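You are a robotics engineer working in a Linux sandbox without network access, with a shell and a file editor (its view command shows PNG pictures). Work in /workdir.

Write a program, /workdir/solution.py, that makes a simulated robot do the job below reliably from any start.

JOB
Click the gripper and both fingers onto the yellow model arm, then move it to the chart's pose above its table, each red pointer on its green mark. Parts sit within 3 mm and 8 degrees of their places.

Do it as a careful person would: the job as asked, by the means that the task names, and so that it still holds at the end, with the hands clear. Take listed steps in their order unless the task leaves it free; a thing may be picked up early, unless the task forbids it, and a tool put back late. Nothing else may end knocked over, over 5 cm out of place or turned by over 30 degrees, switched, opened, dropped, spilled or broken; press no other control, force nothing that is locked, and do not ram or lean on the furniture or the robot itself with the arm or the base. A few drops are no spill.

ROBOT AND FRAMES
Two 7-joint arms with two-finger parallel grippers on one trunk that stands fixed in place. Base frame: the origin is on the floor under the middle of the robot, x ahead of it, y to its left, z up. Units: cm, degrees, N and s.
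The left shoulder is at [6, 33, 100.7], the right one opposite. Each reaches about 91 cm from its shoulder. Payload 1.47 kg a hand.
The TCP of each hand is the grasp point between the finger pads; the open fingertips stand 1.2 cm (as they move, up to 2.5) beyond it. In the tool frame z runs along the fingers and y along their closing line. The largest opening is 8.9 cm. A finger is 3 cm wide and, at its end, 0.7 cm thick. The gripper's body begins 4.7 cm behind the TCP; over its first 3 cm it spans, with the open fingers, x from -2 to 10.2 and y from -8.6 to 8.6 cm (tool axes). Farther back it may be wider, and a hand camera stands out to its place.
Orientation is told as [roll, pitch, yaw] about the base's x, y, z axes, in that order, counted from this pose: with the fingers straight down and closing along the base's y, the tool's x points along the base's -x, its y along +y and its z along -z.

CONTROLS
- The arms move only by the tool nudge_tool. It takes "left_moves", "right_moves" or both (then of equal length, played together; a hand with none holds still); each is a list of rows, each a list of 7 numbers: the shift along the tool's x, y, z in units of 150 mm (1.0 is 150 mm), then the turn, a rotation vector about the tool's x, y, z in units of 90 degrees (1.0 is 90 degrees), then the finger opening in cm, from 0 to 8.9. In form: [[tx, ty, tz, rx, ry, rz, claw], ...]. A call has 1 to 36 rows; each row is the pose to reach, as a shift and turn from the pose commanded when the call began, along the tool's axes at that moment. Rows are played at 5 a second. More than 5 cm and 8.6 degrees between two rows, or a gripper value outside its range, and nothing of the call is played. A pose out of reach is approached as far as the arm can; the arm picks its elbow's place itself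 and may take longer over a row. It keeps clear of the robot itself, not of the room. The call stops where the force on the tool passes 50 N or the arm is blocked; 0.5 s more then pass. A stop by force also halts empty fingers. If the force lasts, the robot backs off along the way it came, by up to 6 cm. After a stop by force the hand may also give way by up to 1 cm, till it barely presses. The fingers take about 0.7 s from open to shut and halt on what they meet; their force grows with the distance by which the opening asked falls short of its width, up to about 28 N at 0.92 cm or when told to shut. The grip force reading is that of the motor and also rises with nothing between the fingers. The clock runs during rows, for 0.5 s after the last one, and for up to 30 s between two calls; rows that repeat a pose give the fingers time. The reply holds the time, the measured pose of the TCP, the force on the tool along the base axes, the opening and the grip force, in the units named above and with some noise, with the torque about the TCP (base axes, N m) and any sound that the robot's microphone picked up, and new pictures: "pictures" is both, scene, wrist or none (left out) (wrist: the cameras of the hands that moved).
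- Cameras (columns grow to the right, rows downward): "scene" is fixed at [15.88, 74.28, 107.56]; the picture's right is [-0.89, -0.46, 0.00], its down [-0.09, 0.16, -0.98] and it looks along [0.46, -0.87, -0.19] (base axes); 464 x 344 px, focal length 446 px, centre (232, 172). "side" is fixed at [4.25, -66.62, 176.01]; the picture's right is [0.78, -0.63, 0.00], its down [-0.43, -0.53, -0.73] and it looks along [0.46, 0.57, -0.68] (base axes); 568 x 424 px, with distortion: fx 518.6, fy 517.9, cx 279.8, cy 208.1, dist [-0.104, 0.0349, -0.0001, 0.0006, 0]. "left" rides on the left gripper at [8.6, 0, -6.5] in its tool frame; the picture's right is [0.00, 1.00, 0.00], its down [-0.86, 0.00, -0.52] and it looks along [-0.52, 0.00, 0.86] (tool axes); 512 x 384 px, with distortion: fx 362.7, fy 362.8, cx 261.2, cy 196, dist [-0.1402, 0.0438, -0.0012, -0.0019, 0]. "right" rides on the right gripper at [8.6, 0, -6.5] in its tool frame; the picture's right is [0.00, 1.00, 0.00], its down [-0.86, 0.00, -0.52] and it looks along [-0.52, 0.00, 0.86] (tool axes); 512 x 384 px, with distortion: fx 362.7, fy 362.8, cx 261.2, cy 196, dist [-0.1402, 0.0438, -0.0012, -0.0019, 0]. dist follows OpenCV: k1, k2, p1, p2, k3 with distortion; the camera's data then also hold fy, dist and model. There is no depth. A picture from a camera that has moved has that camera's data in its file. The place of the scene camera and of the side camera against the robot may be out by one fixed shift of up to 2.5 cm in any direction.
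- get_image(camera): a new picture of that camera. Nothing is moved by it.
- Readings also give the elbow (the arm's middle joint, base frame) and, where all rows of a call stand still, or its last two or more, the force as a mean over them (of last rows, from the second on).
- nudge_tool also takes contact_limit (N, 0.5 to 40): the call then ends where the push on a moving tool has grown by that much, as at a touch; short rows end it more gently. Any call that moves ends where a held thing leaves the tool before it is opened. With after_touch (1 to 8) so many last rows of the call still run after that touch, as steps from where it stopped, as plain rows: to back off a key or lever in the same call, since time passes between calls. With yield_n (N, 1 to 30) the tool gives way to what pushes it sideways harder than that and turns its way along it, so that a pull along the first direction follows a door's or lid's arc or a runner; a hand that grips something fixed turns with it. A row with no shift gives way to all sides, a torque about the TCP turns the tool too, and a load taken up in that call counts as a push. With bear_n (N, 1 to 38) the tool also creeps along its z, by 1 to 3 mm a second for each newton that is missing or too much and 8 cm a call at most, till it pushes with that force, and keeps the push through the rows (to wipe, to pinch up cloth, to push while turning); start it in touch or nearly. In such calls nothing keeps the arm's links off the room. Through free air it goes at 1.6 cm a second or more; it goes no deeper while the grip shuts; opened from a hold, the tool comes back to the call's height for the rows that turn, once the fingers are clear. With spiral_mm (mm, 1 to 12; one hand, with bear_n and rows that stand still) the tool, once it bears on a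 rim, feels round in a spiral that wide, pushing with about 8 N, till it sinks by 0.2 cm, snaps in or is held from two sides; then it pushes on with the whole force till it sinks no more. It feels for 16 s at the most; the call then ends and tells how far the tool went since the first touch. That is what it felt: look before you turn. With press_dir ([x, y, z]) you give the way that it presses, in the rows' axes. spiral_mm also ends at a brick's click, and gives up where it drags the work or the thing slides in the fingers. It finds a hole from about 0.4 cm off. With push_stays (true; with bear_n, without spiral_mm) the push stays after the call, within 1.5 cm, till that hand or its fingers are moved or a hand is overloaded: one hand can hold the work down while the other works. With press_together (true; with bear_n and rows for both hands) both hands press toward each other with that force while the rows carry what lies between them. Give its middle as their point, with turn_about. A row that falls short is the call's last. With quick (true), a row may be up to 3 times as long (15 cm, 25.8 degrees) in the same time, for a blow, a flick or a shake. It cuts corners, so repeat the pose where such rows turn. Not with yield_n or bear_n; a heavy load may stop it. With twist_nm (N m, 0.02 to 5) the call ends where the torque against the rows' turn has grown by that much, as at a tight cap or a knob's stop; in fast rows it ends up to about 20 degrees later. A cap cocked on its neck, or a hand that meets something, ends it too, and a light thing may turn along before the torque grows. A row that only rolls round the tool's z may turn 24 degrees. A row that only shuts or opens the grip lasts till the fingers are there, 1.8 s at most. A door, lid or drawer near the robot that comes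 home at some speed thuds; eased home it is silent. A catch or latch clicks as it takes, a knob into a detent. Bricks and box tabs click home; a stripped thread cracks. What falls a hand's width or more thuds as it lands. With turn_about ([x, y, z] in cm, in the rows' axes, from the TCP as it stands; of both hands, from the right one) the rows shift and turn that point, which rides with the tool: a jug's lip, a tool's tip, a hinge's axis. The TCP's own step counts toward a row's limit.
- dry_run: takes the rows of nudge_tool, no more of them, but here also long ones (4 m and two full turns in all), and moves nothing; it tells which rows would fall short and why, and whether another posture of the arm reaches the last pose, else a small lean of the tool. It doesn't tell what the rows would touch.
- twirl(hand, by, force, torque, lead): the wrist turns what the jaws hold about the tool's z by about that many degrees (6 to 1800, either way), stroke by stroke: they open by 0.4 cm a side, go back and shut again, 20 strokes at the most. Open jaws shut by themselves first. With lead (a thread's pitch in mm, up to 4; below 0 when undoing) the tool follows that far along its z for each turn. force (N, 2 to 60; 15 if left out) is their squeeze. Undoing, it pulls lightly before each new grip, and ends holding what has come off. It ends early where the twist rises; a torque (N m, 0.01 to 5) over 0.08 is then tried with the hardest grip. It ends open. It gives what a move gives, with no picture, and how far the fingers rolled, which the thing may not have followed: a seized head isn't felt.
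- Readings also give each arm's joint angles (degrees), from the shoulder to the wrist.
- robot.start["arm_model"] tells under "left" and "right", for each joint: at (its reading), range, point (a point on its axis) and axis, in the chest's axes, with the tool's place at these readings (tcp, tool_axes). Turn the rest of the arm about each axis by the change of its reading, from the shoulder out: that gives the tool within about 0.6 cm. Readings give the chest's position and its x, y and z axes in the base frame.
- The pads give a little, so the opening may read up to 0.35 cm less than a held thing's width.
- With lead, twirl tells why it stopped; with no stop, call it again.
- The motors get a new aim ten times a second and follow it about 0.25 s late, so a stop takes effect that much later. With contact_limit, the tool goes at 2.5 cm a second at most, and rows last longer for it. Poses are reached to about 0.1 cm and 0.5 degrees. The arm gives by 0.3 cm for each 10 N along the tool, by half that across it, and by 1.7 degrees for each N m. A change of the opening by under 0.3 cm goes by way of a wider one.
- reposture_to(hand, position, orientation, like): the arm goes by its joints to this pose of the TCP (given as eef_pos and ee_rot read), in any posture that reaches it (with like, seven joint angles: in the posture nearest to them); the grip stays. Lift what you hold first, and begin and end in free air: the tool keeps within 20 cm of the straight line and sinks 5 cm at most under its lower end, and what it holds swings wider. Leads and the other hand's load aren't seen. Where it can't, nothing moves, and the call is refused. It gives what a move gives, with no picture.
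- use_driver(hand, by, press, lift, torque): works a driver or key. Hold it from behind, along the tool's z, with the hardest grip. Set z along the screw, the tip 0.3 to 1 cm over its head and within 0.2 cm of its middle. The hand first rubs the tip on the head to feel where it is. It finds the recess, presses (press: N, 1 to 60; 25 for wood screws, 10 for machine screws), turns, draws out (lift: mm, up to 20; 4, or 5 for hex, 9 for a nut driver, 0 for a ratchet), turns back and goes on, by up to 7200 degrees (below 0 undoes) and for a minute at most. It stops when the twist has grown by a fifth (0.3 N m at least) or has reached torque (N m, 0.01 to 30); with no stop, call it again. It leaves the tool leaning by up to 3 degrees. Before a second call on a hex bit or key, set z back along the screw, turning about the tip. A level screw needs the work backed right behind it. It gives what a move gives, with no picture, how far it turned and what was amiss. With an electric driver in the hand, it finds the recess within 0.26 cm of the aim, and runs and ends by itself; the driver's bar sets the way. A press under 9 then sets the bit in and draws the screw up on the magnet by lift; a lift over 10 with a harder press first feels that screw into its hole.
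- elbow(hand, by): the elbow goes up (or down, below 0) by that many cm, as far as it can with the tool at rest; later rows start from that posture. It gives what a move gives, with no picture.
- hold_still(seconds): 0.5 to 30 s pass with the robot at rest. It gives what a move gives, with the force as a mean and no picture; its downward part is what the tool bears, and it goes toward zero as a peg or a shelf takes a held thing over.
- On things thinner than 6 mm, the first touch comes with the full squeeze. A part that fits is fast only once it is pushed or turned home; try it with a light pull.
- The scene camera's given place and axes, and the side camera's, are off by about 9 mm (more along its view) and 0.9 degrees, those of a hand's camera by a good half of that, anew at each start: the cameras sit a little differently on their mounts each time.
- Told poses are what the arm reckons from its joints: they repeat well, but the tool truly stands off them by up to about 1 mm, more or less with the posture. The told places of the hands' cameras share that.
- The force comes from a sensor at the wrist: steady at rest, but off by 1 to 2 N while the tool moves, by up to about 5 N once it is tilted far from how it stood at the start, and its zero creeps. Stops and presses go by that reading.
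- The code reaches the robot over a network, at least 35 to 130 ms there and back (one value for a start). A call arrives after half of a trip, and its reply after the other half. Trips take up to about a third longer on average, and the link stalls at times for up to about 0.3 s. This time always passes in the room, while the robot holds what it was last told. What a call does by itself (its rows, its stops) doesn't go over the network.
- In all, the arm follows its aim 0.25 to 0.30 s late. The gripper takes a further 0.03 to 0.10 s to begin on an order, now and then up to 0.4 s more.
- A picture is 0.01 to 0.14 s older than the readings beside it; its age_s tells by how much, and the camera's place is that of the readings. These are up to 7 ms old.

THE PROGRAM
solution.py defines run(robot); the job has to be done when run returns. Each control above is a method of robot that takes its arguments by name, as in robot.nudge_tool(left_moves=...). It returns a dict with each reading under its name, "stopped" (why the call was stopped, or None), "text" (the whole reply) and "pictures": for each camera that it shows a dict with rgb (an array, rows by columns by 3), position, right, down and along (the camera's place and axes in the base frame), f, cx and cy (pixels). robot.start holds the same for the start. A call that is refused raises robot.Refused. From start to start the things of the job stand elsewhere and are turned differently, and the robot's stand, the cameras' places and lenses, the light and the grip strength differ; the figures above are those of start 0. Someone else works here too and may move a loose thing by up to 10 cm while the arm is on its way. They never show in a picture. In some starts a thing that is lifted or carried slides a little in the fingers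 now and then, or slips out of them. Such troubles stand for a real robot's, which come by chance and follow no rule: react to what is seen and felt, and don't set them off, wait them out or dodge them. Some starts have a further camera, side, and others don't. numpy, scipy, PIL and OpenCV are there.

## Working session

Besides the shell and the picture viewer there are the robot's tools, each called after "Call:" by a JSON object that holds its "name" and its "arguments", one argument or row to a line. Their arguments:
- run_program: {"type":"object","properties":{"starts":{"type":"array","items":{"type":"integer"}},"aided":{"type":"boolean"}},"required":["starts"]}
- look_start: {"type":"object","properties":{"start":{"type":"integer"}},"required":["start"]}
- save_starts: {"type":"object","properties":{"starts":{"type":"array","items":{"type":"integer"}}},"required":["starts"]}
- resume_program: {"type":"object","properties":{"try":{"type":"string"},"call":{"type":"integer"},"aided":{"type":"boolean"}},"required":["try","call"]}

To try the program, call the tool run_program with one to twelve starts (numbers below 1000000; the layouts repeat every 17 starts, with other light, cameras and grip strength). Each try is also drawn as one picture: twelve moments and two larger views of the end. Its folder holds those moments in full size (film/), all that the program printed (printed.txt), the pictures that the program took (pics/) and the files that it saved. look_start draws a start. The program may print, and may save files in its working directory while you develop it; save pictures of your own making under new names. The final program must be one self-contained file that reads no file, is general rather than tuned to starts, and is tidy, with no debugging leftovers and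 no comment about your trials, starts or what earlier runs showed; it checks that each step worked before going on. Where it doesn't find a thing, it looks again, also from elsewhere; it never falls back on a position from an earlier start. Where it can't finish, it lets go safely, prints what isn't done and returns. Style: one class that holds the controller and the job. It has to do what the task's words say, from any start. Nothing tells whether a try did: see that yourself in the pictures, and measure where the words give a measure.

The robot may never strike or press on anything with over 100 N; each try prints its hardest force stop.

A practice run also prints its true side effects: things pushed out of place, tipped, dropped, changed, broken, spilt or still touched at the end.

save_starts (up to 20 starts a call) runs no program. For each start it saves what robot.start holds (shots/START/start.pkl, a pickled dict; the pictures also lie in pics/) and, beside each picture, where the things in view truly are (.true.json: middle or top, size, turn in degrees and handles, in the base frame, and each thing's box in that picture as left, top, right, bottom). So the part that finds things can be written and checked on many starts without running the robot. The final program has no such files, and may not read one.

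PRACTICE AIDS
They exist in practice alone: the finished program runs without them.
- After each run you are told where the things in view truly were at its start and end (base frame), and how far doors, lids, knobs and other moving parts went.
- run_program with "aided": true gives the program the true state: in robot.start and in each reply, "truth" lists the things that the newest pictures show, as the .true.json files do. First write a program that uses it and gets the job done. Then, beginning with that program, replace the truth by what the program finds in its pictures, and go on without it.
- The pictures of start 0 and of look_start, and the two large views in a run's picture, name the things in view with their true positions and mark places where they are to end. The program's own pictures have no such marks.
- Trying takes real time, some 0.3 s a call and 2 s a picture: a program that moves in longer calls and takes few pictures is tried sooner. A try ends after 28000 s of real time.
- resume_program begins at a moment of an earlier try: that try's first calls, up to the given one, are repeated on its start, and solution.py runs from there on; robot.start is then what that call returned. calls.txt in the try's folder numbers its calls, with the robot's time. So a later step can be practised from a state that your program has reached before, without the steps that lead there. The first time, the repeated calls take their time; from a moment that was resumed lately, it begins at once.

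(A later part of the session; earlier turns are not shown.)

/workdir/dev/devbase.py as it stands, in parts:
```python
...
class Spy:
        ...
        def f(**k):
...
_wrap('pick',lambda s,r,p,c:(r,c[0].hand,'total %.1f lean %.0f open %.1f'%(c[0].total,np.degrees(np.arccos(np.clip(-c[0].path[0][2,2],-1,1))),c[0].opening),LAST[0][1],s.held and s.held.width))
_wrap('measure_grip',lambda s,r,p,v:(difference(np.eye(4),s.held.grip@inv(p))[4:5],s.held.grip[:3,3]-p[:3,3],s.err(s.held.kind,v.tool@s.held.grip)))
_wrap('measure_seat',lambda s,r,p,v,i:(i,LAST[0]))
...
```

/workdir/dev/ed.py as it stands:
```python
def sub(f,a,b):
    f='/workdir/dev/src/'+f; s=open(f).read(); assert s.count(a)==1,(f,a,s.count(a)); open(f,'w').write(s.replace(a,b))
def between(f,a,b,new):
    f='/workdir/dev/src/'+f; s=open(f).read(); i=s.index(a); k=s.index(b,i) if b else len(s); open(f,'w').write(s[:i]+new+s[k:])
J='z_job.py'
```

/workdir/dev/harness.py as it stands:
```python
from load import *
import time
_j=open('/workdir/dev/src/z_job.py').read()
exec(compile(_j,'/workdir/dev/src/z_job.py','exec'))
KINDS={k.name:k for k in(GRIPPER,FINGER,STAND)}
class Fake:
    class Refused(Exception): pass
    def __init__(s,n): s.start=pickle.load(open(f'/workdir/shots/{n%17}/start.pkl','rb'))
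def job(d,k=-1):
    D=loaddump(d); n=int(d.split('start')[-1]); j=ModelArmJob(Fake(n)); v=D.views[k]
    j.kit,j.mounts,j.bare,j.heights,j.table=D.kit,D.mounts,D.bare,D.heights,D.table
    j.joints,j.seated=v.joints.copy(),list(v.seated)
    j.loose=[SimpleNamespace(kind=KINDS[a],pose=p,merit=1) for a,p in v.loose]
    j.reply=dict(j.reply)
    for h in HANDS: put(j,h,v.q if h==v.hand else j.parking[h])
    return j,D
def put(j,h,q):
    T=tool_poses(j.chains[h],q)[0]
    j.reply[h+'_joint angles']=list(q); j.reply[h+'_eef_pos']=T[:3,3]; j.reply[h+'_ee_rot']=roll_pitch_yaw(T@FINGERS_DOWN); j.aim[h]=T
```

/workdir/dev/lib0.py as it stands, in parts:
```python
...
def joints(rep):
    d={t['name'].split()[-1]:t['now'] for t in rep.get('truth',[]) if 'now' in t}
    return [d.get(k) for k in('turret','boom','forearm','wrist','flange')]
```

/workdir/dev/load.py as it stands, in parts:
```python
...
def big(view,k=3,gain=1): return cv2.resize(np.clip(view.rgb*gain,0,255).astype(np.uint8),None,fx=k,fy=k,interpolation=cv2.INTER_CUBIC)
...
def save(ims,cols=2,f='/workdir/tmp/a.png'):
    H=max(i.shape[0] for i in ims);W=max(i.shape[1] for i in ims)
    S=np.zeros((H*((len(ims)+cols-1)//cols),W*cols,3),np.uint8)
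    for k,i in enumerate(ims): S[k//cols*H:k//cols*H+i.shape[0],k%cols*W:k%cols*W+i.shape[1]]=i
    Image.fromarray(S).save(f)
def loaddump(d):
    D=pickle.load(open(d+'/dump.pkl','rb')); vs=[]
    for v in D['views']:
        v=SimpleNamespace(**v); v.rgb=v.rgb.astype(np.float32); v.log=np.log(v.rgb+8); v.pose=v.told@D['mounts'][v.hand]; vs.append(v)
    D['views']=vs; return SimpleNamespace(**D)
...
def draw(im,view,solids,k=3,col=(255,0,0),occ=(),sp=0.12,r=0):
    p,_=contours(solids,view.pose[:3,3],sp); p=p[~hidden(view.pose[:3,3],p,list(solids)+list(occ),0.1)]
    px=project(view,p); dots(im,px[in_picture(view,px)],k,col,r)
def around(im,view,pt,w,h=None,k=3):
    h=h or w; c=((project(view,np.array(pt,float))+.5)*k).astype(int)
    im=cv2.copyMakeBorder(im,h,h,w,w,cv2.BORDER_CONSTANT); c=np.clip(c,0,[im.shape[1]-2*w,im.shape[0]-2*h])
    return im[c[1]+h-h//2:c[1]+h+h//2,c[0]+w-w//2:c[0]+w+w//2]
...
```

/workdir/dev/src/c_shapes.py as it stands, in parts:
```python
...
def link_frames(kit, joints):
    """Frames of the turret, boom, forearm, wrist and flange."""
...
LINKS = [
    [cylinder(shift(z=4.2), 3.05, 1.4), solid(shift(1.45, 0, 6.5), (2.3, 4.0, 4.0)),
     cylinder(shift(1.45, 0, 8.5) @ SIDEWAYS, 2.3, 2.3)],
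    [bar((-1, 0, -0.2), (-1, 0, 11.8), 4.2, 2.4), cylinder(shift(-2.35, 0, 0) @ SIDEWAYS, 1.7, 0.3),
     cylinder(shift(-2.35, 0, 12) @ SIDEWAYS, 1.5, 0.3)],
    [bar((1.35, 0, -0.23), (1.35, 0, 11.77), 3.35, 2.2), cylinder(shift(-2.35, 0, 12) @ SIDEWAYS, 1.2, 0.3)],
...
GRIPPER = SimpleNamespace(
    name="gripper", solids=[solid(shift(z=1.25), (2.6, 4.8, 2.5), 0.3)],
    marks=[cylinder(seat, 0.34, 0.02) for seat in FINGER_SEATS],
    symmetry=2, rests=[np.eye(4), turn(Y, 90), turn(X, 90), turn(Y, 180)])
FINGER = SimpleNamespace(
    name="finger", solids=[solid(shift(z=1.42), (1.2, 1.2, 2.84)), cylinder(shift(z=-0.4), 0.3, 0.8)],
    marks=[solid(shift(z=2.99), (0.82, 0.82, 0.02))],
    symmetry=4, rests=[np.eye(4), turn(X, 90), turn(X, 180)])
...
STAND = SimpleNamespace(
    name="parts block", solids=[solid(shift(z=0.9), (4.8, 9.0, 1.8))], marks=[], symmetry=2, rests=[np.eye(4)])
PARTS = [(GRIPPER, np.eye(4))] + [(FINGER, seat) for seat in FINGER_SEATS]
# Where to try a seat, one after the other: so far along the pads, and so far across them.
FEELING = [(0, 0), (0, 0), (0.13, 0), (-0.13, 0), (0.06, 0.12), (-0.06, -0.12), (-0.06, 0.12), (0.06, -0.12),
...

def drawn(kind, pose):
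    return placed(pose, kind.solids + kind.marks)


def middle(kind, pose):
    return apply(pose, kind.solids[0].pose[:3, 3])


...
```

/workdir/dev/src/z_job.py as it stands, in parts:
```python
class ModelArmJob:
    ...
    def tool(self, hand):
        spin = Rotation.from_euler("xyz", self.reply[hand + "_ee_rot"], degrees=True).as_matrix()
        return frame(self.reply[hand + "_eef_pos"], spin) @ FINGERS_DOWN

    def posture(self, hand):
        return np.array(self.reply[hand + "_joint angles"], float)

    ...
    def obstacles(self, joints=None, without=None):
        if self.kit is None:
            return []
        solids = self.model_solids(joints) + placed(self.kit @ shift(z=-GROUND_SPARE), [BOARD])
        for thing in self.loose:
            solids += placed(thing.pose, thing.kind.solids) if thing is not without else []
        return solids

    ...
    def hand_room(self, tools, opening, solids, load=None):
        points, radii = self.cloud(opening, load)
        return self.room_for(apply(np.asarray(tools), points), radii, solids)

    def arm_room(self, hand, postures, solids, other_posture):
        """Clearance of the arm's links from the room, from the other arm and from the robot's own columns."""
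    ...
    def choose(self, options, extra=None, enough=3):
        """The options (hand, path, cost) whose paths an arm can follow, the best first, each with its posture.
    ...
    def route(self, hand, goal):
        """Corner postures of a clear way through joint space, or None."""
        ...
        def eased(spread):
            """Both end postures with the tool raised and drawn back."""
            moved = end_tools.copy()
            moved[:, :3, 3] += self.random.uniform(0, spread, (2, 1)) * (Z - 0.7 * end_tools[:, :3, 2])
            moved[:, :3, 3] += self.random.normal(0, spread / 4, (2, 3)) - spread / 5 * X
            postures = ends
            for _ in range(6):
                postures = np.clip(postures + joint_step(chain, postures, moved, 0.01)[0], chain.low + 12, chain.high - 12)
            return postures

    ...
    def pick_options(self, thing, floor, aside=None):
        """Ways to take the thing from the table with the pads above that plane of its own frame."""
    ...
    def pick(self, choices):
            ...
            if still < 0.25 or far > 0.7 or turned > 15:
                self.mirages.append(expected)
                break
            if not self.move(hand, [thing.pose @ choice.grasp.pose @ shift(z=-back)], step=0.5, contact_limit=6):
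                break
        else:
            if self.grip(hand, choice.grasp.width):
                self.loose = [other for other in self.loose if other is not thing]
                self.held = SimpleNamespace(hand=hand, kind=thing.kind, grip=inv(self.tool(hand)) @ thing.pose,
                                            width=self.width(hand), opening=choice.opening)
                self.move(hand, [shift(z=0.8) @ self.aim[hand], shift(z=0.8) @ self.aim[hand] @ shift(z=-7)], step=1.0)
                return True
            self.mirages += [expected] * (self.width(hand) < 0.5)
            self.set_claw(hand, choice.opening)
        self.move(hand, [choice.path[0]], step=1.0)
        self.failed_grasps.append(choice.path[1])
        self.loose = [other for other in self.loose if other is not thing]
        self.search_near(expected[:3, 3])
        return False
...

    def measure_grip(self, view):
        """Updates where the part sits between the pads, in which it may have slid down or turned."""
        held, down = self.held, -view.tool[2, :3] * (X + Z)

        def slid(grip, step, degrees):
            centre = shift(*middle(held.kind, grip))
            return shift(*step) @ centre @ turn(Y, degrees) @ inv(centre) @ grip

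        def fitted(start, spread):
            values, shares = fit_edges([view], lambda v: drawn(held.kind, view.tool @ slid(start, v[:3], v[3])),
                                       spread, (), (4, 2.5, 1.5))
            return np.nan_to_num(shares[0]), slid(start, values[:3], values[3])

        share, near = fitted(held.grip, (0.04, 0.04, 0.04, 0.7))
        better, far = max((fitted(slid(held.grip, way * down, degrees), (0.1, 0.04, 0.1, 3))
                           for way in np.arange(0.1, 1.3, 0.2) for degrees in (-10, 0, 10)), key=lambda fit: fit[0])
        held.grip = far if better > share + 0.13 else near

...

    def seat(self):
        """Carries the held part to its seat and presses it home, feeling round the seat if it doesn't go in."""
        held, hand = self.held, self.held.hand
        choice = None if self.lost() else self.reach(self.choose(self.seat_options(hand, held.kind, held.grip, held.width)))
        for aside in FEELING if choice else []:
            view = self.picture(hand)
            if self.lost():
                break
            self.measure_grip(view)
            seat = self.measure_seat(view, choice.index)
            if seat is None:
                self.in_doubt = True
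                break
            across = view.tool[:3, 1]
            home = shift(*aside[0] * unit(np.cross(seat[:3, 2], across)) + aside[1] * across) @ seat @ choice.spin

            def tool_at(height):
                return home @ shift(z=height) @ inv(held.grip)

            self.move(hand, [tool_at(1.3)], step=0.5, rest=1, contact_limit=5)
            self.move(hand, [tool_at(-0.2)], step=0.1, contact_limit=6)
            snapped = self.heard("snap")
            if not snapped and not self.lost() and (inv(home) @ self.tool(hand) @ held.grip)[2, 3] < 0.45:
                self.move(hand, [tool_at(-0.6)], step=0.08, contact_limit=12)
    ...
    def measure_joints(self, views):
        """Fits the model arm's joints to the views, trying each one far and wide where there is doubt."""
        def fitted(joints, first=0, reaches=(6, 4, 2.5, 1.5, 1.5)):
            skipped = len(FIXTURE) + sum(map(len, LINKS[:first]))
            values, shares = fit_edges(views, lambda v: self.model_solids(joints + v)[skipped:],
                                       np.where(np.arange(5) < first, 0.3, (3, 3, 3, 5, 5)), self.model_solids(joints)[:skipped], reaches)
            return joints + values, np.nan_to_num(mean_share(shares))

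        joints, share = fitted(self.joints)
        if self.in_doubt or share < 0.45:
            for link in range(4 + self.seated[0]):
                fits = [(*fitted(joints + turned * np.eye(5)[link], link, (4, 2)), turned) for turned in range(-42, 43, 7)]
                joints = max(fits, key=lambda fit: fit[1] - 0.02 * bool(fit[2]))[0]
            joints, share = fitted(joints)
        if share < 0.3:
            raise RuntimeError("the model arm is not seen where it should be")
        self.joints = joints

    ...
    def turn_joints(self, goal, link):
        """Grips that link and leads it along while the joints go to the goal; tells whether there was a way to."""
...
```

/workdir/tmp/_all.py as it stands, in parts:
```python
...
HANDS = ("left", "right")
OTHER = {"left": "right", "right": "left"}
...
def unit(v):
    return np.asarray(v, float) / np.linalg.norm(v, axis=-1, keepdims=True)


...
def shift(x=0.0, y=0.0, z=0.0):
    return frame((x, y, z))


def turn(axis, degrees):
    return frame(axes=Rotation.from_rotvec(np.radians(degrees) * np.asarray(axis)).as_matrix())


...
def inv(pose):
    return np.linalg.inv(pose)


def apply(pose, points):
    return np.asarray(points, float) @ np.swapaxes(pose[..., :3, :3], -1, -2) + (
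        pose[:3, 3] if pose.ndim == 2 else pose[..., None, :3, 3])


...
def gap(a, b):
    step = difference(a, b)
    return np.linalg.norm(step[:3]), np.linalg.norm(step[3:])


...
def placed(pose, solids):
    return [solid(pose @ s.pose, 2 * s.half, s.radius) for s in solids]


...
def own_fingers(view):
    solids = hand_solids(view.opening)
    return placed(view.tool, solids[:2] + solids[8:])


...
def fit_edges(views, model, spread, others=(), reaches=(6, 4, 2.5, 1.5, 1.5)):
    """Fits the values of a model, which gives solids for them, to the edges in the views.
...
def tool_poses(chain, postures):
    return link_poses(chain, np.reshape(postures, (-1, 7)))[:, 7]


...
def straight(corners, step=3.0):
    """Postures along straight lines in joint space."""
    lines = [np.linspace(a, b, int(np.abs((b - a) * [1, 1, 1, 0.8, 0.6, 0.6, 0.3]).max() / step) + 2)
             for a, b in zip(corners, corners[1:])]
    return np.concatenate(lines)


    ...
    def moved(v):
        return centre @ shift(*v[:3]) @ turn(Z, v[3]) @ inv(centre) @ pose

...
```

```bash
cd /workdir/dev; cat t8.py; cat > t11.py <<'E'
from harness import *
ims=[]
for d,k in (('022_start19',25),('022_start24',18)):
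    j,D=job('/workdir/runs/'+d,k); v=D.views[k]
    kind=KINDS[v.held[0]]; g0=v.held[1]
    j.held=SimpleNamespace(kind=kind,grip=g0.copy(),hand=v.hand)
    j.measure_grip(v); g1=j.held.grip
    for g in (None,g0,g1):
        im=big(v,5)
        if g is not None: draw(im,v,drawn(kind,v.tool@g),5,occ=own_fingers(v))
        ims.append(around(im,v,apply(v.tool@g0,[0,0,1]),620,700,5))
save(ims,3)
E
python3 t11.py
```

```text
from harness import *
rng=np.random.default_rng(1)
def slid(grip, v):
    centre = shift(*middle(KIND, grip))
    return shift(v[0], v[3] if len(v)>3 else 0, v[1]) @ centre @ turn(Y, v[2]) @ inv(centre) @ grip
def fitted(view,start,spread,reaches=(4,2.5,1.5)):
    values, shares = fit_edges([view], lambda v: drawn(KIND, view.tool @ slid(start,v)), spread, (), reaches)
    return slid(start,values), np.nan_to_num(shares[0])
def measure(view,grip):
    g,s=fitted(view,grip,(0.04,0.04,0.7,0.04))
    down=-view.tool[2,:3]
    best=max((fitted(view,slid(grip,[far*down[0],far*down[2],tilt]),(0.1,0.1,3,0.04)) for far in np.arange(0.1,1.3,0.2) for tilt in(-10,0,10)),key=lambda f:f[1])
    return g,s,*best
t=time.time(); n=0
for d in sorted(glob.glob('/workdir/runs/02[01]_*')):
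    if d.endswith('start19'): continue
    D=loaddump(d); out=[]
    for k,v in enumerate(D.views):
        if not v.held or (k and D.views[k-1].held): continue
        KIND=KINDS[v.held[0]]; G=v.held[1]
        g,s,g2,s2=measure(v,G); n+=2
        far=rng.uniform(0.2,1.0); down=-v.tool[2,:3]; G1=slid(G,[-far*down[0],-far*down[2],rng.normal(0,3)])
        a,sa,a2,sa2=measure(v,G1)
        e=lambda p:'%.2f/%.0f'%gap(g,p)
        print(d[-7:],v.held[0][:3],'none: %.2f %.2f %s | slide %.1f: %.2f %.2f %s'%(s,s2,e(g2),far,sa,sa2,e(a2)), '<<FALSE' if s2>s+0.12 and gap(g,g2)[0]>0.15 else '', '<<MISS' if not sa2>sa+0.12 else '')
print((time.time()-t)/n)
```

View /workdir/tmp/a.png

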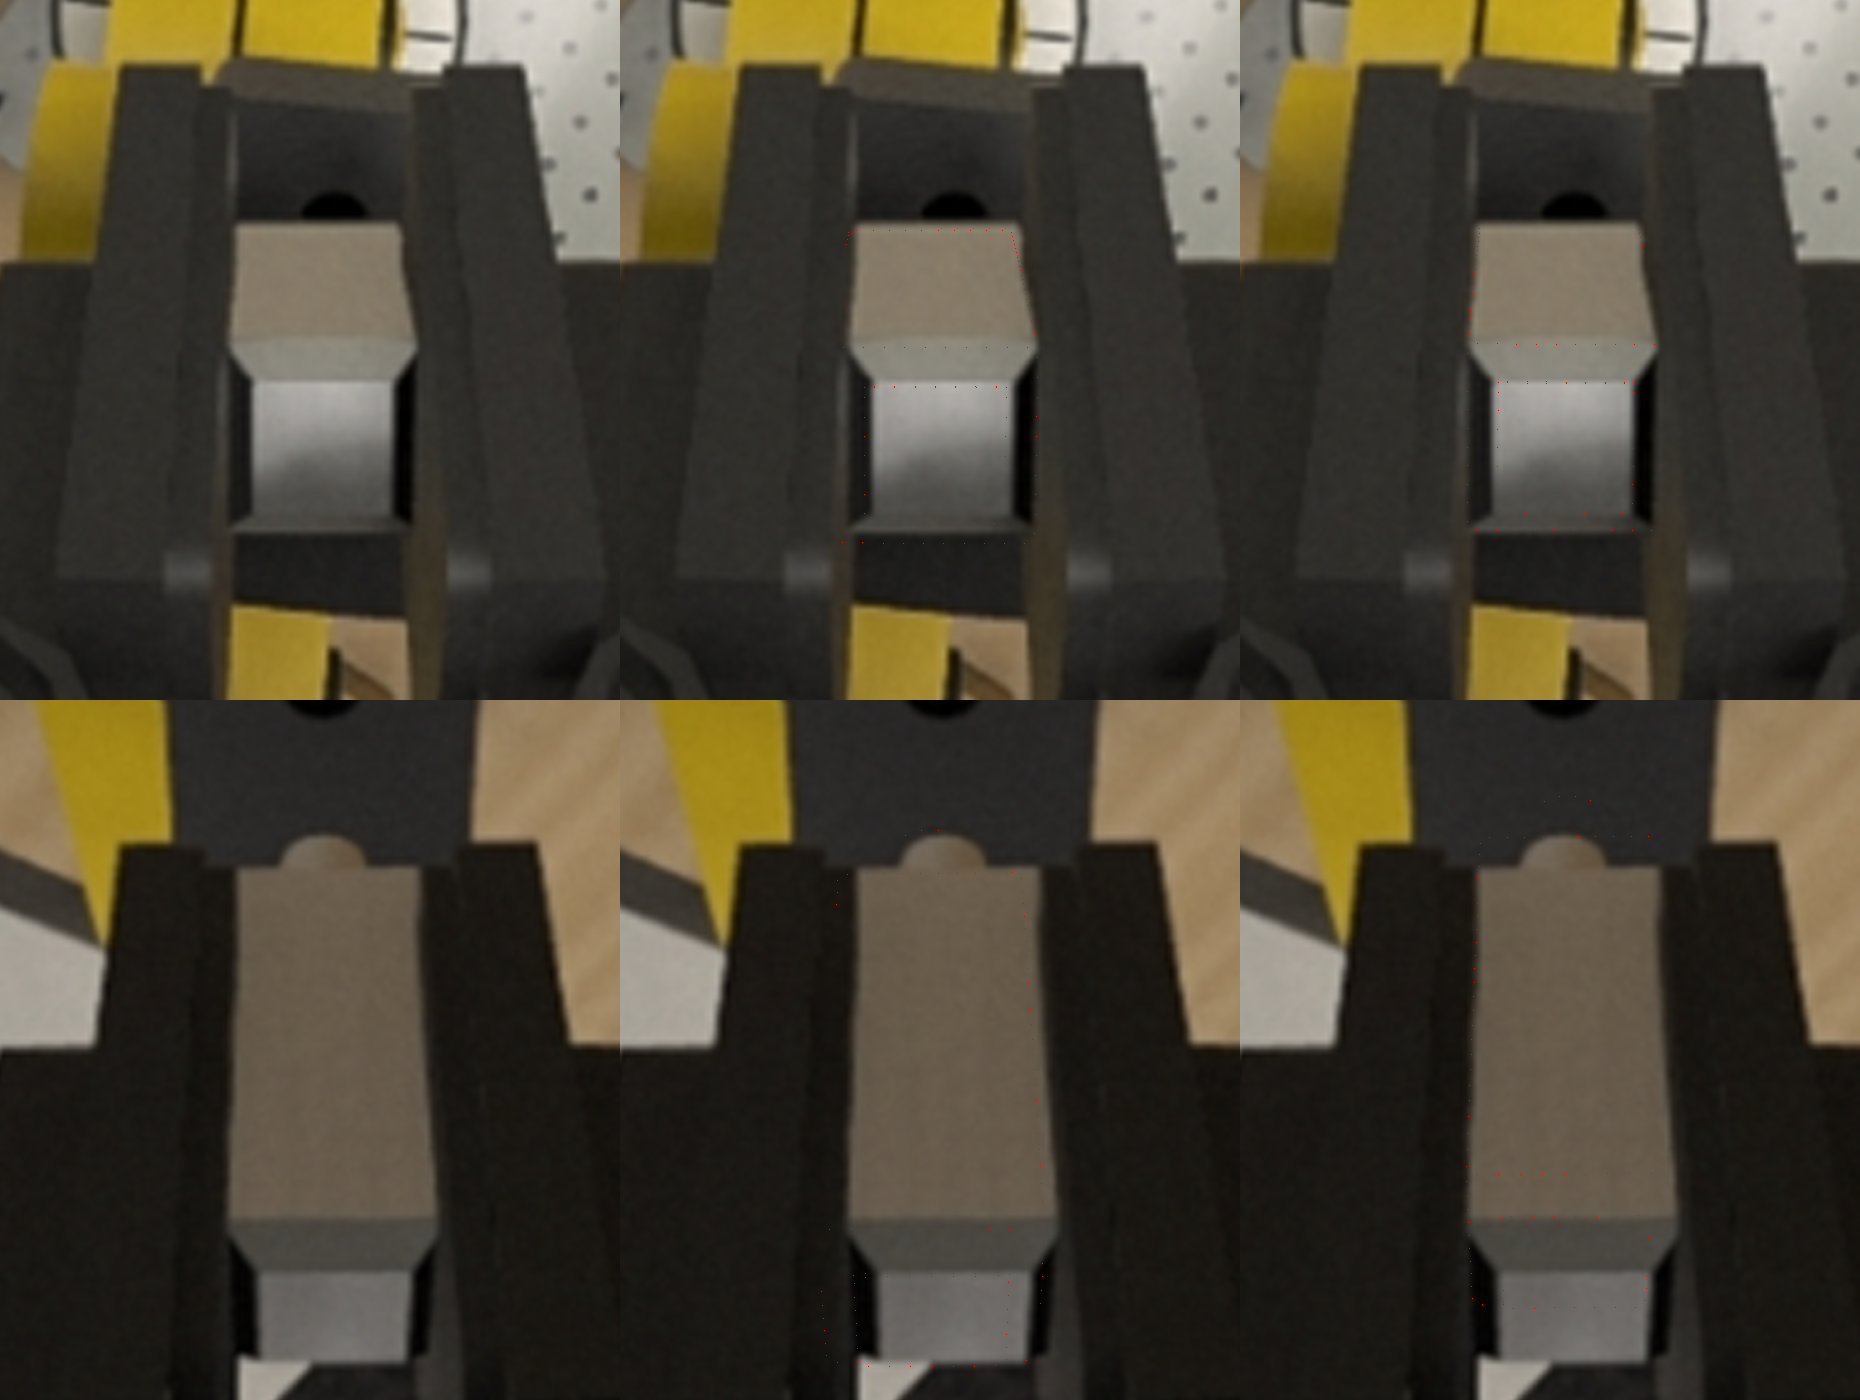

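```bash
cd /workdir/runs; grep -h "^measure_grip" 02[0-2]_*/log.txt | sed 's/measure_grip \[[^]]*\]//' | awk '{print}' | cut -c1-120 | awk 'NR%1==0' | python3 -c "
import sys,re
for l in sys.stdin:
    n=[float(x) for x in re.findall(r'-?\d+\.\d*',l)]
    if max(map(abs,n[1:7]))>0.14: print(l.strip())
"; grep -c "^measure_grip" 02[0-2]_*/log.txt | awk -F: '{s+=$2}END{print s}'
```

```text
('share 0.77', array([0.43]), array([ 0.03, -0.  , -0.1 ]), 'err [0.04 0.03 0.09] tilt 0/0')
('share 0.60', array([0.28]), array([-0.01,  0.  ,  0.  ]), 'err [-0.08  0.04 -0.06] tilt 0/0')
('share 0.48', array([-0.21]), array([ 0.05, -0.  ,  0.02]), 'err [ 0.01 -0.   -0.01] tilt 0/0')
('share 0.62', array([0.16]), array([-0.  ,  0.  , -0.02]), 'err [ 0.05 -0.02  0.07] tilt 0/1')
('share 0.56', array([0.6]), array([ 0.01, -0.  , -0.  ]), 'err [ 0.02 -0.06  0.01] tilt 0/0')
('share 0.53', array([0.18]), array([-0.01,  0.  , -0.02]), 'err [ 0.02  0.04 -0.15] tilt 0/0')
('share 0.61', array([0.79]), array([0.02, 0.  , 0.02]), 'err [-0.02  0.07 -0.22] tilt 1/1')
('share 0.47', array([-0.45]), array([-0.05,  0.  , -0.07]), 'err [ 0.07  0.09 -0.03] tilt 0/0')
('share 0.50', array([0.37]), array([0.06, 0.  , 0.04]), 'err [ 0.04  0.01 -0.03] tilt 0/0')
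('share 0.57', array([0.88]), array([ 0.  ,  0.  , -0.02]), 'err [-0.05  0.01 -0.02] tilt 0/1')
('share 0.51', array([0.2]), array([ 0.03, -0.  , -0.  ]), 'err [ 0.09 -0.02  0.04] tilt 0/0')
('share 0.64', array([0.43]), array([ 0.01,  0.  , -0.04]), 'err [-0.01 -0.1   0.04] tilt 0/0')
('share 0.65', array([0.13]), array([-0.02, -0.  , -0.03]), 'err [-0.03 -0.2   0.06] tilt 0/0')
('share 0.44', array([-0.26]), array([-0.05,  0.  , -0.06]), 'err [-0.01 -0.07 -0.02] tilt 0/0')
('share 0.43', array([0.29]), array([-0.05, -0.  , -0.07]), 'err [-0.03 -0.03  0.01] tilt 1/2')
('share 0.44', array([0.16]), array([ 0.01,  0.  , -0.  ]), 'err [-0.01  0.05  0.05] tilt 4/4')
('share 0.41', array([-0.28]), array([-0.03,  0.  , -0.04]), 'err [-0.01  0.02 -0.69] tilt 173/6')
('share 0.42', array([0.31]), array([-0.05,  0.  , -0.04]), 'err [ 0.12  0.04 -0.46] tilt 172/8')
('share 0.26', array([-0.42]), array([0.04, 0.  , 0.05]), 'err [ 0.12  0.03 -0.71] tilt 179/0')
('share 0.25', array([-0.18]), array([0.01, 0.  , 0.02]), 'err [ 0.13  0.12 -0.72] tilt 178/0')
('share 0.24', array([-0.12]), array([0.  , 0.  , 0.01]), 'err [ 0.21  0.12 -0.7 ] tilt 178/0')
('share 0.20', array([0.17]), array([-0.02,  0.  , -0.02]), 'err [ 0.16  0.08 -0.72] tilt 178/0')
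('share 0.22', array([-0.29]), array([0.02, 0.  , 0.04]), 'err [ 0.22  0.11 -0.73] tilt 178/0')
('share 0.22', array([0.16]), array([-0.02,  0.  , -0.03]), 'err [ 0.21  0.08 -0.71] tilt 178/1')
('share 0.24', array([-0.1]), array([0.01, 0.  , 0.01]), 'err [ 0.19  0.08 -0.71] tilt 178/1')
('share 0.25', array([0.12]), array([-0.01,  0.  , -0.01]), 'err [ 0.16  0.09 -0.72] tilt 178/1')
('share 0.23', array([-0.08]), array([0.  , 0.  , 0.01]), 'err [ 0.2   0.13 -0.72] tilt 178/1')
('share 0.26', array([0.01]), array([-0.01,  0.  , -0.01]), 'err [ 0.16  0.06 -0.7 ] tilt 178/0')
('share 0.24', array([-0.18]), array([0.02, 0.  , 0.02]), 'err [ 0.19  0.12 -0.72] tilt 178/1')
('share 0.56', array([0.39]), array([-0.02,  0.  , -0.04]), 'err [ 0.   -0.05 -0.03] tilt 0/0')
('share 0.50', array([0.62]), array([-0.01,  0.  , -0.04]), 'err [-0.02  0.03 -0.03] tilt 0/1')
('share 0.24', array([-0.4]), array([-0.02,  0.  , -0.03]), 'err [ 0.04 -0.04 -0.05] tilt 0/0')
('share 0.52', array([0.45]), array([-0.05,  0.  , -0.05]), 'err [-0.05 -0.02 -0.14] tilt 1/1')
('share 0.39', array([0.56]), array([ 0.01,  0.  , -0.  ]), 'err [ 0.05 -0.01 -0.07] tilt 1/1')
('share 0.50', array([-0.48]), array([-0.03,  0.  ,  0.  ]), 'err [ 0.05 -0.07  0.04] tilt 1/0')
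('share 0.35', array([0.22]), array([-0.02,  0.  , -0.04]), 'err [-0.   -0.02 -0.11] tilt 0/1')
('share 0.32', array([-0.43]), array([0.03, 0.  , 0.07]), 'err [-0.03  0.14 -0.  ] tilt 1/1')
('share 0.66', array([-0.2]), array([ 0.02,  0.  , -0.03]), 'err [ 0.01  0.11 -0.08] tilt 0/0')
('share 0.41', array([0.4]), array([0.03, 0.  , 0.04]), 'err [-0.05 -0.01 -0.03] tilt 0/1')
('share 0.67', array([-0.29]), array([-0.04,  0.  , -0.07]), 'err [-0.12  0.08  0.03] tilt 0/0')
('share 0.52', array([0.3]), array([-0.01,  0.  , -0.04]), 'err [ 0.03 -0.16 -0.07] tilt 1/0')
('share 0.57', array([0.23]), array([-0.08,  0.  , -0.03]), 'err [-0.09 -0.03 -0.04] tilt 0/0')
('share 0.37', array([-0.17]), array([-0.01,  0.  ,  0.01]), 'err [-0.01  0.07  0.13] tilt 1/0')
('share 0.59', array([0.61]), array([-0.01,  0.  , -0.03]), 'err [ 0.1  -0.01  0.05] tilt 0/0')
('share 0.64', array([0.65]), array([0.03, 0.  , 0.04]), 'err [-0.07  0.04 -0.02] tilt 1/0')
('share 0.86', array([-0.33]), array([-0.01, -0.  , -0.03]), 'err [-0.05  0.08 -0.06] tilt 1/1')
(array([-1.77]), array([0.07, 0.04, 0.16]), 'err [ 0.05 -0.21  0.13] tilt 0/2')
(array([1.28]), array([-0.26,  0.07,  0.36]), 'err [-0.07  0.06 -0.49] tilt 0/1')
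(array([0.56]), array([-0.07,  0.13,  0.45]), 'err [-0.24  0.13 -0.49] tilt 0/0')
(array([-0.26]), array([ 0.04, -0.03,  0.02]), 'err [-0.03 -0.14 -0.18] tilt 0/1')
(array([0.34]), array([-0.04,  0.02, -0.03]), 'err [-0.06 -0.04 -0.21] tilt 1/1')
(array([0.67]), array([-0.25, -0.01,  0.44]), 'err [ 0.06 -0.09 -0.24] tilt 1/1')
(array([0.16]), array([-0.02, -0.  ,  0.02]), 'err [ 0.03  0.13 -0.16] tilt 0/0')
(array([-0.04]), array([0.  , 0.02, 0.04]), 'err [ 0.05  0.03 -0.16] tilt 0/0')
(array([-1.7]), array([-0.03, -0.01,  0.13]), 'err [ 0.05 -0.05 -0.21] tilt 0/2')
108
```

```bash
cd /workdir/dev; cat > t8.py <<'E'
from harness import *
rng=np.random.default_rng(1)
def slid(grip, step, degrees):
    centre = shift(*middle(KIND, grip))
    return shift(*step) @ centre @ turn(Y, degrees) @ inv(centre) @ grip
def fitted(view,start,spread,reaches=(4,2.5,1.5)):
    values, shares = fit_edges([view], lambda v: drawn(KIND, view.tool @ slid(start,v[:3],v[3])), spread, (), reaches)
    return np.nan_to_num(shares[0]), slid(start,values[:3],values[3])
def measure(view,grip):
    down=-view.tool[2,:3]*(X+Z)
    s,g=max((fitted(view,slid(grip,a*Y,0),(0.04,0.04,0.04,0.7)) for a in (0,-0.1,0.1)),key=lambda f:f[0])
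    grip=shift(y=(middle(KIND,g)-middle(KIND,grip))[1])@grip
    s2,g2=max((fitted(view,slid(grip,far*down,tilt),(0.1,0.04,0.1,3)) for far in np.arange(0.1,1.3,0.2) for tilt in(-10,0,10)),key=lambda f:f[0])
    return g,s,g2,s2
t=time.time(); n=0; R=[]
for d in sorted(glob.glob('/workdir/runs/02[012]_*')):
    if d.endswith('021_start19'): continue
    D=loaddump(d); out=[]
    for k,v in enumerate(D.views):
        if not v.held or (k and D.views[k-1].held): continue
        KIND=KINDS[v.held[0]]; G=v.held[1]
        g,s,g2,s2=measure(v,G); n+=2
        far=rng.uniform(0.2,1.0); down=-v.tool[2,:3]*(X+Z); G1=slid(G,-far*down,rng.normal(0,3))
        a,sa,a2,sa2=measure(v,G1)
        e=lambda p:'%.2f/%.0f'%gap(g,p)
        R.append((s,s2,gap(g,g2)[0],far,sa,sa2,gap(g,a2)[0]))
        if (s2>s+0.05 and gap(g,g2)[0]>0.15) or not sa2>sa+0.15 or gap(g,a2)[0]>0.2: print(d[-11:],k,v.held[0][:3],'none: %.2f %.2f %s | slide %.1f: %.2f %.2f %s'%(s,s2,e(g2),far,sa,sa2,e(a2)))
R=np.array(R); print(len(R),(time.time()-t)/n)
for m in(0.05,0.08,0.1,0.13,0.16,0.2): print(m,'false',((R[:,1]>R[:,0]+m)&(R[:,2]>0.15)).sum(),'miss',(R[:,5]<=R[:,4]+m).sum())
E
python3 t8.py
```

```text
020_start12 35 fin none: 0.52 0.66 0.18/10 | slide 0.3: 0.24 0.62 0.15/2
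/020_start9 22 fin none: 0.82 0.83 0.22/0 | slide 0.6: 0.46 0.82 0.22/0
021_start17 14 gri none: 0.79 0.80 0.00/0 | slide 1.0: 0.30 0.41 0.30/7
021_start17 27 fin none: 0.92 0.92 0.09/0 | slide 0.3: 0.82 0.92 0.01/0
021_start20 23 fin none: 0.62 0.57 0.23/7 | slide 0.2: 0.46 0.59 0.26/7
021_start20 32 fin none: 0.65 0.58 0.14/0 | slide 0.9: 0.48 0.59 0.11/1
021_start21 18 fin none: 0.62 0.63 0.16/0 | slide 0.6: 0.22 0.62 0.25/5
021_start22 18 fin none: 0.56 0.60 0.09/0 | slide 0.8: 0.31 0.64 0.33/1
021_start24 14 gri none: 0.69 0.69 0.01/0 | slide 0.2: 0.68 0.69 0.03/0
021_start25 18 fin none: 0.51 0.50 0.48/5 | slide 1.0: 0.37 0.52 0.66/15
021_start26 18 fin none: 0.64 0.60 0.09/0 | slide 0.2: 0.63 0.66 0.11/1
021_start26 22 fin none: 0.89 0.89 0.04/0 | slide 0.9: 0.51 0.70 0.93/7
021_start27 14 gri none: 0.91 0.91 0.04/0 | slide 0.9: 0.46 0.59 0.21/0
021_start27 18 fin none: 0.55 0.56 0.24/12 | slide 0.4: 0.24 0.54 0.23/10
021_start28 23 fin none: 0.74 0.70 0.26/1 | slide 0.3: 0.47 0.70 0.33/1
021_start28 27 fin none: 0.79 0.78 0.02/0 | slide 0.5: 0.70 0.79 0.11/0
022_start18 18 fin none: 0.67 0.59 0.11/5 | slide 0.2: 0.62 0.68 0.01/0
022_start18 22 fin none: 0.43 0.70 0.27/2 | slide 0.5: 0.37 0.71 0.25/1
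022_start19 25 fin none: 0.70 0.78 0.31/1 | slide 0.8: 0.40 0.78 0.32/1
022_start29 18 fin none: 0.75 0.76 0.13/0 | slide 0.3: 0.68 0.76 0.07/0
022_start31 14 gri none: 0.73 0.73 0.00/0 | slide 0.9: 0.21 0.33 0.15/2
022_start31 18 fin none: 0.50 0.64 0.49/1 | slide 0.5: 0.33 0.62 0.45/1
022_start32 23 fin none: 0.68 0.78 0.34/2 | slide 0.5: 0.42 0.76 0.10/1
022_start35 14 gri none: 0.53 0.54 0.05/0 | slide 0.8: 0.08 0.18 0.20/0
81 0.16173444265200768
0.05 false 5 miss 2
0.08 false 4 miss 3
0.1 false 3 miss 6
0.13 false 3 miss 11
0.16 false 1 miss 14
0.2 false 1 miss 19
```

```bash
cd /workdir/dev; cat > t12.py <<'E'
from harness import *
R=[]
def seatfit(j,view,others,turned,sp):
    def frames(v): return link_frames(shift(*v[:3]) @ j.kit, j.joints + [0, 0, 0, v[3], v[4]+turned])
    values, shares = fit_edges([view], lambda v: drawn(GRIPPER, frames(v)[4]), (0.08, 0.08, 0.05, 0.5, sp), others, (8, 5, 3, 2, 1.5))
    return np.nan_to_num(shares[0]), j.joints[4]+values[4]+turned, frames(values)[4]
t=time.time()
for d in sorted(glob.glob('/workdir/runs/02[012]_*')):
    if d.endswith('021_start19'): continue
    j,D=job(d)
    for k,v in enumerate(D.views):
        if not v.held or v.held[0]!='finger' or (k and D.views[k-1].held): continue
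        j.seated=list(v.seated); j.loose=[]
        true=[t['now'] for t in v.truth if t['name'].endswith('flange') and 'now' in t]
        true=true[0] if true else 0
        row=[]
        for off in (0,4,-6,9):
            j.joints=v.joints.copy(); j.joints[4]=true+off
            others=j.obstacles()+placed(v.tool@v.held[1],FINGER.solids)
            a=seatfit(j,v,others,0,1.0)
            b=max(((*seatfit(j,v,others,t,1.5),t) for t in(0,-4,4,-8,8)),key=lambda f:f[0]-0.004*abs(f[3]))
            row+=[a[1]-true,b[1]-true]
        R.append(row)
        if np.abs(row[1::2]).max()>2: print(d[-11:],k,np.array(row),'%.2f'%b[0])
R=np.array(R); print(len(R),np.abs(R).mean(0),np.abs(R).max(0),(time.time()-t)/len(R)/24)
E
python3 t12.py
```

```text
/020_start5 23 [ 0.22  0.35  2.92  2.11 -5.21 -0.58  8.19  0.9 ] 0.74
/020_start9 22 [ 0.39  0.56  3.37  2.46 -4.89  1.57  8.86  1.03] 0.67
021_start22 18 [ 0.35  0.53  2.83  1.9  -5.3  -0.73  8.12  2.83] 0.69
021_start23 18 [ 0.37  0.43  1.65  1.14 -1.79 -0.32  6.67  2.07] 0.82
021_start26 22 [-0.24 -0.49  4.16 -3.41 -6.04 -6.28  9.    5.25] 0.65
54 [0.25 0.28 1.5  0.57 2.53 0.68 6.58 0.75] [0.69 0.71 4.16 3.41 6.37 6.28 9.14 5.25] 0.021842758780644265
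```

```bash
cd /workdir/dev; python3 - <<'E'
from ed import *
between(J,'    def measure_grip(self, view):','    def seat(self):','''    def measure_grip(self, view, margin):
        """Updates where the part sits between the pads; it has slid or turned if that fits better by the margin."""
        held, down = self.held, -view.tool[2, :3] * (X + Z)

        def slid(grip, step, degrees):
            centre = shift(*middle(held.kind, grip))
            return shift(*step) @ centre @ turn(Y, degrees) @ inv(centre) @ grip

        def best(starts, spread):
            fits = []
            for start in starts:
                values, shares = fit_edges([view], lambda v: drawn(held.kind, view.tool @ slid(start, v[:3], v[3])),
                                           spread, (), (4, 2.5, 1.5))
                fits.append((np.nan_to_num(shares[0]), slid(start, values[:3], values[3])))
            return max(fits, key=lambda fit: fit[0])

        share, near = best([shift(y=aside) @ held.taken for aside in (0, -0.1, 0.1)], (0.04, 0.04, 0.04, 0.7))
        centred = shift(y=(near - held.taken)[1, 3]) @ held.taken
        better, far = best([slid(centred, way * down, degrees) for way in np.arange(-0.1, 1.3, 0.2)
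                            for degrees in (-10, 0, 10)], (0.1, 0.04, 0.1, 3))
        held.grip = far if better > share + margin else near

    def measure_seat(self, view, index):
        """The seat's pose as this view has it, or None where the view shows that it isn't there."""
        others = self.obstacles() + placed(view.tool @ self.held.grip, self.held.kind.solids)

        def frames(v):
            return link_frames(shift(*v[:3]) @ self.kit, self.joints + [0, 0, 0, v[3], v[4]])

        def head(v):
            wrist, flange = frames(v)[3:]
            return drawn(GRIPPER, flange) if index else placed(wrist, LINKS[3][:1]) + placed(flange, LINKS[4])

        fits = []
        for turned in (0, -4, 4, -8, 8) if index else (0,):
            start = np.r_[0, 0, 0, 0, turned]
            values, shares = fit_edges([view], lambda v: head(start + v), (0.08, 0.08, 0.05, 0.5, 1.5 if index else 1.0),
                                       others, (8, 5, 3, 2, 1.5))
            fits.append((shares[0] - 0.004 * abs(turned), start + values))
        share, values = max(fits, key=lambda fit: np.nan_to_num(fit[0]))
        if share < 0.33:
            return None
        seat = frames(values)[4] @ PARTS[index][1]
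        self.joints = self.joints + [0, 0, 0, 0, values[4]]
        return seat

''')
sub(J,'''                self.held = SimpleNamespace(hand=hand, kind=thing.kind, grip=inv(self.tool(hand)) @ thing.pose,
                                            width=self.width(hand), opening=choice.opening)
''','''                grip = inv(self.tool(hand)) @ thing.pose
                self.held = SimpleNamespace(hand=hand, kind=thing.kind, taken=grip, grip=grip, width=self.width(hand),
                                            opening=choice.opening)
''')
sub(J,'for aside in FEELING if choice else []:','for along, across, margin in FEELING if choice else []:')
sub(J,'self.measure_grip(view)\n','self.measure_grip(view, margin)\n')
sub(J,'''            across = view.tool[:3, 1]
            home = shift(*aside[0] * unit(np.cross(seat[:3, 2], across)) + aside[1] * across) @ seat @ choice.spin
''','''            closing = view.tool[:3, 1]
            home = shift(*along * unit(np.cross(seat[:3, 2], closing)) + across * closing) @ seat @ choice.spin
''')
between('c_shapes.py','# Where to try a seat','\n\ndef drawn','''# How to try a seat, one way after the other: so far along the pads, so far across them, and how much better
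# a slide in the fingers has to fit the picture to be believed.
FEELING = [(0, 0, 0.2), (0, 0, 0.03)] + [(along, across, 0.13) for along, across in (
    (0.13, 0), (-0.13, 0), (0.06, 0.12), (-0.06, -0.12), (-0.06, 0.12), (0.06, -0.12),
    (0.26, 0), (-0.26, 0), (0.39, 0), (-0.39, 0))]
''')
sub(J,'fit[1] - 0.02 * bool(fit[2])','fit[1] - 0.04 * bool(fit[2])')
E
sed -i "s/_wrap('measure_grip',lambda s,r,p,v:/_wrap('measure_grip',lambda s,r,p,v,m:/" devbase.py
cat > t13.py <<'E'
from harness import *
j,D=job('/workdir/runs/022_start24',23)
j.seated=[True]*3; j.joints=np.array([30.41,-60.,120.06,-59.71,90.]); j.loose=[t for t in j.loose if t.kind is STAND]
for h in HANDS: put(j,h,j.parking[h])
def reach(ch):
    for c in ch[:10]:
        t=time.time(); r=j.route(c.hand,c.posture)
        ends=np.array([j.posture(c.hand),c.posture]); S=j.obstacles()
        print(c.hand,'%.1f'%c.total,c.posture,None if r is None else len(r),j.hand_room(tool_poses(j.chains[c.hand],ends),8.9,S),j.arm_room(c.hand,ends,S,j.posture(OTHER[c.hand])),'%.1f'%(time.time()-t))
j.reach=reach
j.turn_joints(np.array([-30,30,60,90,90.]),3)
print(j.parking)
E
python3 t13.py; sed -n 130,140p /workdir/runs/022_start24/calls.txt | cut -c1-250
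```

```text
left 1.3 [ 71.8   41.34  -6.38  93.37 -81.82  92.34 134.08] 5 [3. 3.] [3. 3.] 0.8
left 2.2 [ 76.55  41.84 -12.71  93.49 -78.81  89.4  118.67] None [3. 3.] [3. 3.] 1.6
left 2.7 [ 85.28  43.78 -24.52  93.81 -72.84  83.74 147.5 ] None [3. 3.] [3. 3.] 1.6
left 2.8 [103.88  54.51 -51.55  95.36 -54.85  68.88 -38.58] None [3. 3.] [3. 3.] 2.0
right 4.3 [  87.85   37.97  -47.84  153.6  -156.28  101.66   27.29] 3 [3. 3.] [3. 3.] 0.1
{'left': array([   1.71,  -46.9 ,  -25.54,  120.95,  -18.8 ,  102.33, -110.54]), 'right': array([-70.73, -41.06,  13.78, 121.82,   9.1 ,  98.3 , 121.09])}
130 180.3 s nudge_tool
131 185.8 s nudge_tool
132 187.6 s nudge_tool
133 189.0 s nudge_tool
134 190.8 s reposture_to
135 192.7 s reposture_to
136 194.7 s reposture_to
137 208.5 s reposture_to
138 210.1 s reposture_to
139 211.2 s reposture_to
140 212.6 s reposture_to
```

```bash
cd /workdir/dev; cat > t13.py <<'E'
from harness import *
j,D=job('/workdir/runs/022_start24',23)
j.seated=[True]*3; j.joints=np.array([30.41,-60.,120.06,-59.71,90.]); j.loose=[t for t in j.loose if t.kind is STAND]
for h in HANDS: put(j,h,j.parking[h])
def reach(ch):
    for c in ch[:2]:
        ends=np.array([j.posture(c.hand),c.posture]); S=j.obstacles()
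        P=straight(ends,12); T=tool_poses(j.chains[c.hand],P)
        print(c.hand,c.path[0][:3,3],c.path[0][:3,2],j.width(c.hand),j.kit[:3,3])
        for p,t,a,b,g in zip(P,T,j.hand_room(T,8.9,S),j.arm_room(c.hand,P,S,j.posture(OTHER[c.hand])),j.hand_room(T,8.9,[])): print(p.round(),t[:3,3].round(),'%.1f %.1f %.1f'%(a,b,g))
j.reach=reach
j.turn_joints(np.array([-30,30,60,90,90.]),3)
E
python3 t13.py
```

```text
left [50.75 -8.05 95.51] [0.86 0.51 0.  ] 8.88 [56.41 -4.72 75.02]
[   2.  -47.  -26.  121.  -19.  102. -111.] [ 24.  52. 114.] 3.0 3.0 3.0
[ 10. -36. -23. 118. -27. 101. -80.] [ 30.  52. 114.] 3.0 3.0 3.0
[ 19. -25. -21. 114. -35. 100. -49.] [ 37.  49. 114.] 3.0 3.0 3.0
[ 28. -14. -18. 111. -42.  99. -19.] [ 43.  45. 113.] 3.0 3.0 3.0
[ 37.  -3. -16. 107. -50.  97.  12.] [ 50.  38. 112.] 3.0 3.0 3.0
[ 46.   8. -14. 104. -58.  96.  42.] [ 54.  28. 110.] 3.0 3.0 3.0
[ 54.  19. -11. 100. -66.  95.  73.] [ 56.  16. 107.] 3.0 3.0 3.0
[ 63.  30.  -9.  97. -74.  94. 104.] [ 55.   4. 102.] -1.7 2.4 3.0
[ 72.  41.  -6.  93. -82.  92. 134.] [51. -8. 96.] 3.0 3.0 3.0
left [50.75 -8.05 95.51] [0.86 0.51 0.  ] 8.88 [56.41 -4.72 75.02]
[   2.  -47.  -26.  121.  -19.  102. -111.] [ 24.  52. 114.] 3.0 3.0 3.0
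[ 11. -36. -24. 118. -26. 101. -82.] [ 30.  52. 114.] 3.0 3.0 3.0
[ 20. -25. -22. 114. -34.  99. -53.] [ 37.  49. 113.] 3.0 3.0 3.0
[ 30. -14. -21. 111. -41.  97. -25.] [ 44.  45. 112.] 3.0 3.0 3.0
[ 39.  -3. -19. 107. -49.  96.   4.] [ 50.  37. 111.] 3.0 3.0 3.0
[ 48.   9. -18. 104. -56.  94.  33.] [ 54.  28. 109.] 3.0 3.0 3.0
[ 58.  20. -16. 100. -64.  93.  61.] [ 56.  16. 106.] 3.0 3.0 3.0
[ 67.  31. -14.  97. -71.  91.  90.] [ 55.   4. 101.] -1.0 2.3 3.0
[ 77.  42. -13.  93. -79.  89. 119.] [51. -8. 96.] 3.0 3.0 3.0
```

```bash
cd /workdir/dev; cat > t13.py <<'E'
from harness import *
tot=[]
for d in sorted(glob.glob('/workdir/runs/022_*')):
    j,D=job(d,11); out=[]
    def reach(ch):
        for c in ch[:4]:
            t=time.time(); r=j.route(c.hand,c.posture); out.append('-' if r is None else str(len(r))); tot.append((r is None,time.time()-t,0 if r is None else len(straight(r))))
        out.append('|')
    j.reach=reach
    for h in HANDS: put(j,h,j.parking[h])
    for th in j.loose:
        if th.kind is not STAND: reach(j.choose(j.pick_options(th,(Z,0.5)))[:2])
    j.seated=[True]*3; j.loose=[t for t in j.loose if t.kind is STAND]
    j.turn_joints(np.r_[j.joints[:4],90],4); j.joints[4]=90
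    j.turn_joints(np.array([-30,30,60,90,90.]),3)
    j.joints=np.array([-30,30,60,90,90.]); j.turn_joints(np.array([30,-60,120,-60,90.]),3)
    print(d[-7:],''.join(out))
print(np.mean(tot,0),len(tot))
E
python3 t13.py; python3 - <<'E'
from ed import *
sub(J,'''            moved[:, :3, 3] += self.random.uniform(0, spread, (2, 1)) * (Z - 0.7 * end_tools[:, :3, 2])
''','''            up, back = self.random.uniform(0, spread, (2, 2, 1))
            moved[:, :3, 3] += up * Z - back * end_tools[:, :3, 2]
''')
E
python3 t13.py
```

```text
start18 22|22|22|2222|3|32|
start19 22|33|22|2222|3333|3233|
start24 32|22|33|2222|--35|333|
start29 22|33|45|2222|3355|333|
start30 22|22|32|2222|3543|3333|
start31 22|23|22|2222|3333|3333|
start32 22|32|32|222|3333|3353|
start33 22||52|222|5333|3333|
start34 22|22|222|3333|3233|
start35 22|22|22|2222|3|33|
start36 22|22|33|2222|3333|3233|
start37 22|33|22|2222|3333|3533|
[ 0.01  0.17 32.63] 197
start18 22|22|22|2222|3|32|
start19 22|33|22|2222|3333|3233|
start24 32|22|33|2222|3334|333|
start29 22|33|33|2222|3535|333|
start30 22|22|32|2222|3343|3335|
start31 22|23|22|2222|5353|3333|
start32 22|32|32|222|5333|3333|
start33 22||42|222|5333|3333|
start34 22|22|222|3333|3233|
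start35 22|22|22|2222|3|35|
start36 22|22|33|2222|3333|3233|
start37 22|33|22|2222|3333|3335|
[ 0.    0.13 32.93] 197
```

```bash
cd /workdir/runs; grep -n -i "thud\|left the\|slid\|slip" 01[5-9]_*/log.txt 02*/log.txt | cut -c1-260 | head -30; cat /workdir/dev/t10.py
```

```text
015_start2/log.txt:20:   [131 nudge_tool] ['stopped in row 8 (left hand): the held thing left the tool; the commanded pose is now the measured one']
016_start12/log.txt:23:   [105 nudge_tool] ['heard: pop, thud']
016_start12/log.txt:24:   [106 nudge_tool] ['heard: thud']
020_start12/log.txt:6:   [65 reposture_to] ['heard: thud', 'stopped (right hand): the held thing left the tool; the commanded pose is now the measured one']
021_start19/log.txt:6:   [64 reposture_to] ['stopped (left hand): the held thing left the tool; the commanded pose is now the measured one']
021_start19/log.txt:79:   [361 reposture_to] ['heard: thud', 'stopped (left hand): the held thing left the tool; the commanded pose is now the measured one']
021_start19/log.txt:193:   [677 nudge_tool] ['heard: thud']
021_start20/log.txt:12:   [91 reposture_to] ['stopped (left hand): the held thing left the tool; the commanded pose is now the measured one']
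022_start19/log.txt:13:   [89 reposture_to] ['heard: thud', 'stopped (left hand): the held thing left the tool; the commanded pose is now the measured one']
from harness import *
# offline: which resting places of a dropped part can be gripped
rng=np.random.default_rng(int(sys.argv[1])); bad=[]; n=0
class Got(Exception): pass
runs=sorted(glob.glob('/workdir/runs/02[01]_*')); t0=time.time()
while time.time()-t0<500:
    d=runs[rng.integers(len(runs))]; j,D=job(d,11)
    for h in HANDS: put(j,h,j.parking[h])
    stand=[t for t in j.loose if t.kind is STAND]
    for _ in range(6):
        kind=FINGER if rng.random()<0.67 else GRIPPER
        j.seated=[kind is FINGER,kind is FINGER and rng.random()<0.5,False]; j.loose=list(stand)
        while True:
            xy=rng.uniform([-22,-30],[10,16]); rest=kind.rests[1] if kind is FINGER else kind.rests[rng.choice([0,1,1,1,2,3])]
            on=distance(np.array([[*xy,-0.5]]),[BOARD])[0]<0
            pose=j.kit@shift(*xy,on-1)@turn(Z,rng.uniform(0,360))@resting(kind,rest)
            c=distance(surface(placed(pose,kind.solids),0.3)+0.02*Z,j.model_solids()+placed(j.kit,[BOARD])+[s for t in stand for s in placed(t.pose,t.kind.solids)]).min()
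            if c>0 and on_map(j.heights,pose[:3,3])==0: break
        j.loose.append(SimpleNamespace(kind=kind,pose=pose,merit=1))
        def pk(ch): raise Got(ch)
        j.pick=pk; t=time.time(); n+=1
        try: j.mount_next()
        except Got as g: o=g.args[0][0]; r='ok'
        except RuntimeError as e: r='BAD'; bad.append((d[-7:],kind.name,xy,pose[:3,2],c)); print(bad[-1],'%.0fs'%(time.time()-t),flush=True)
print(n,len(bad))
```

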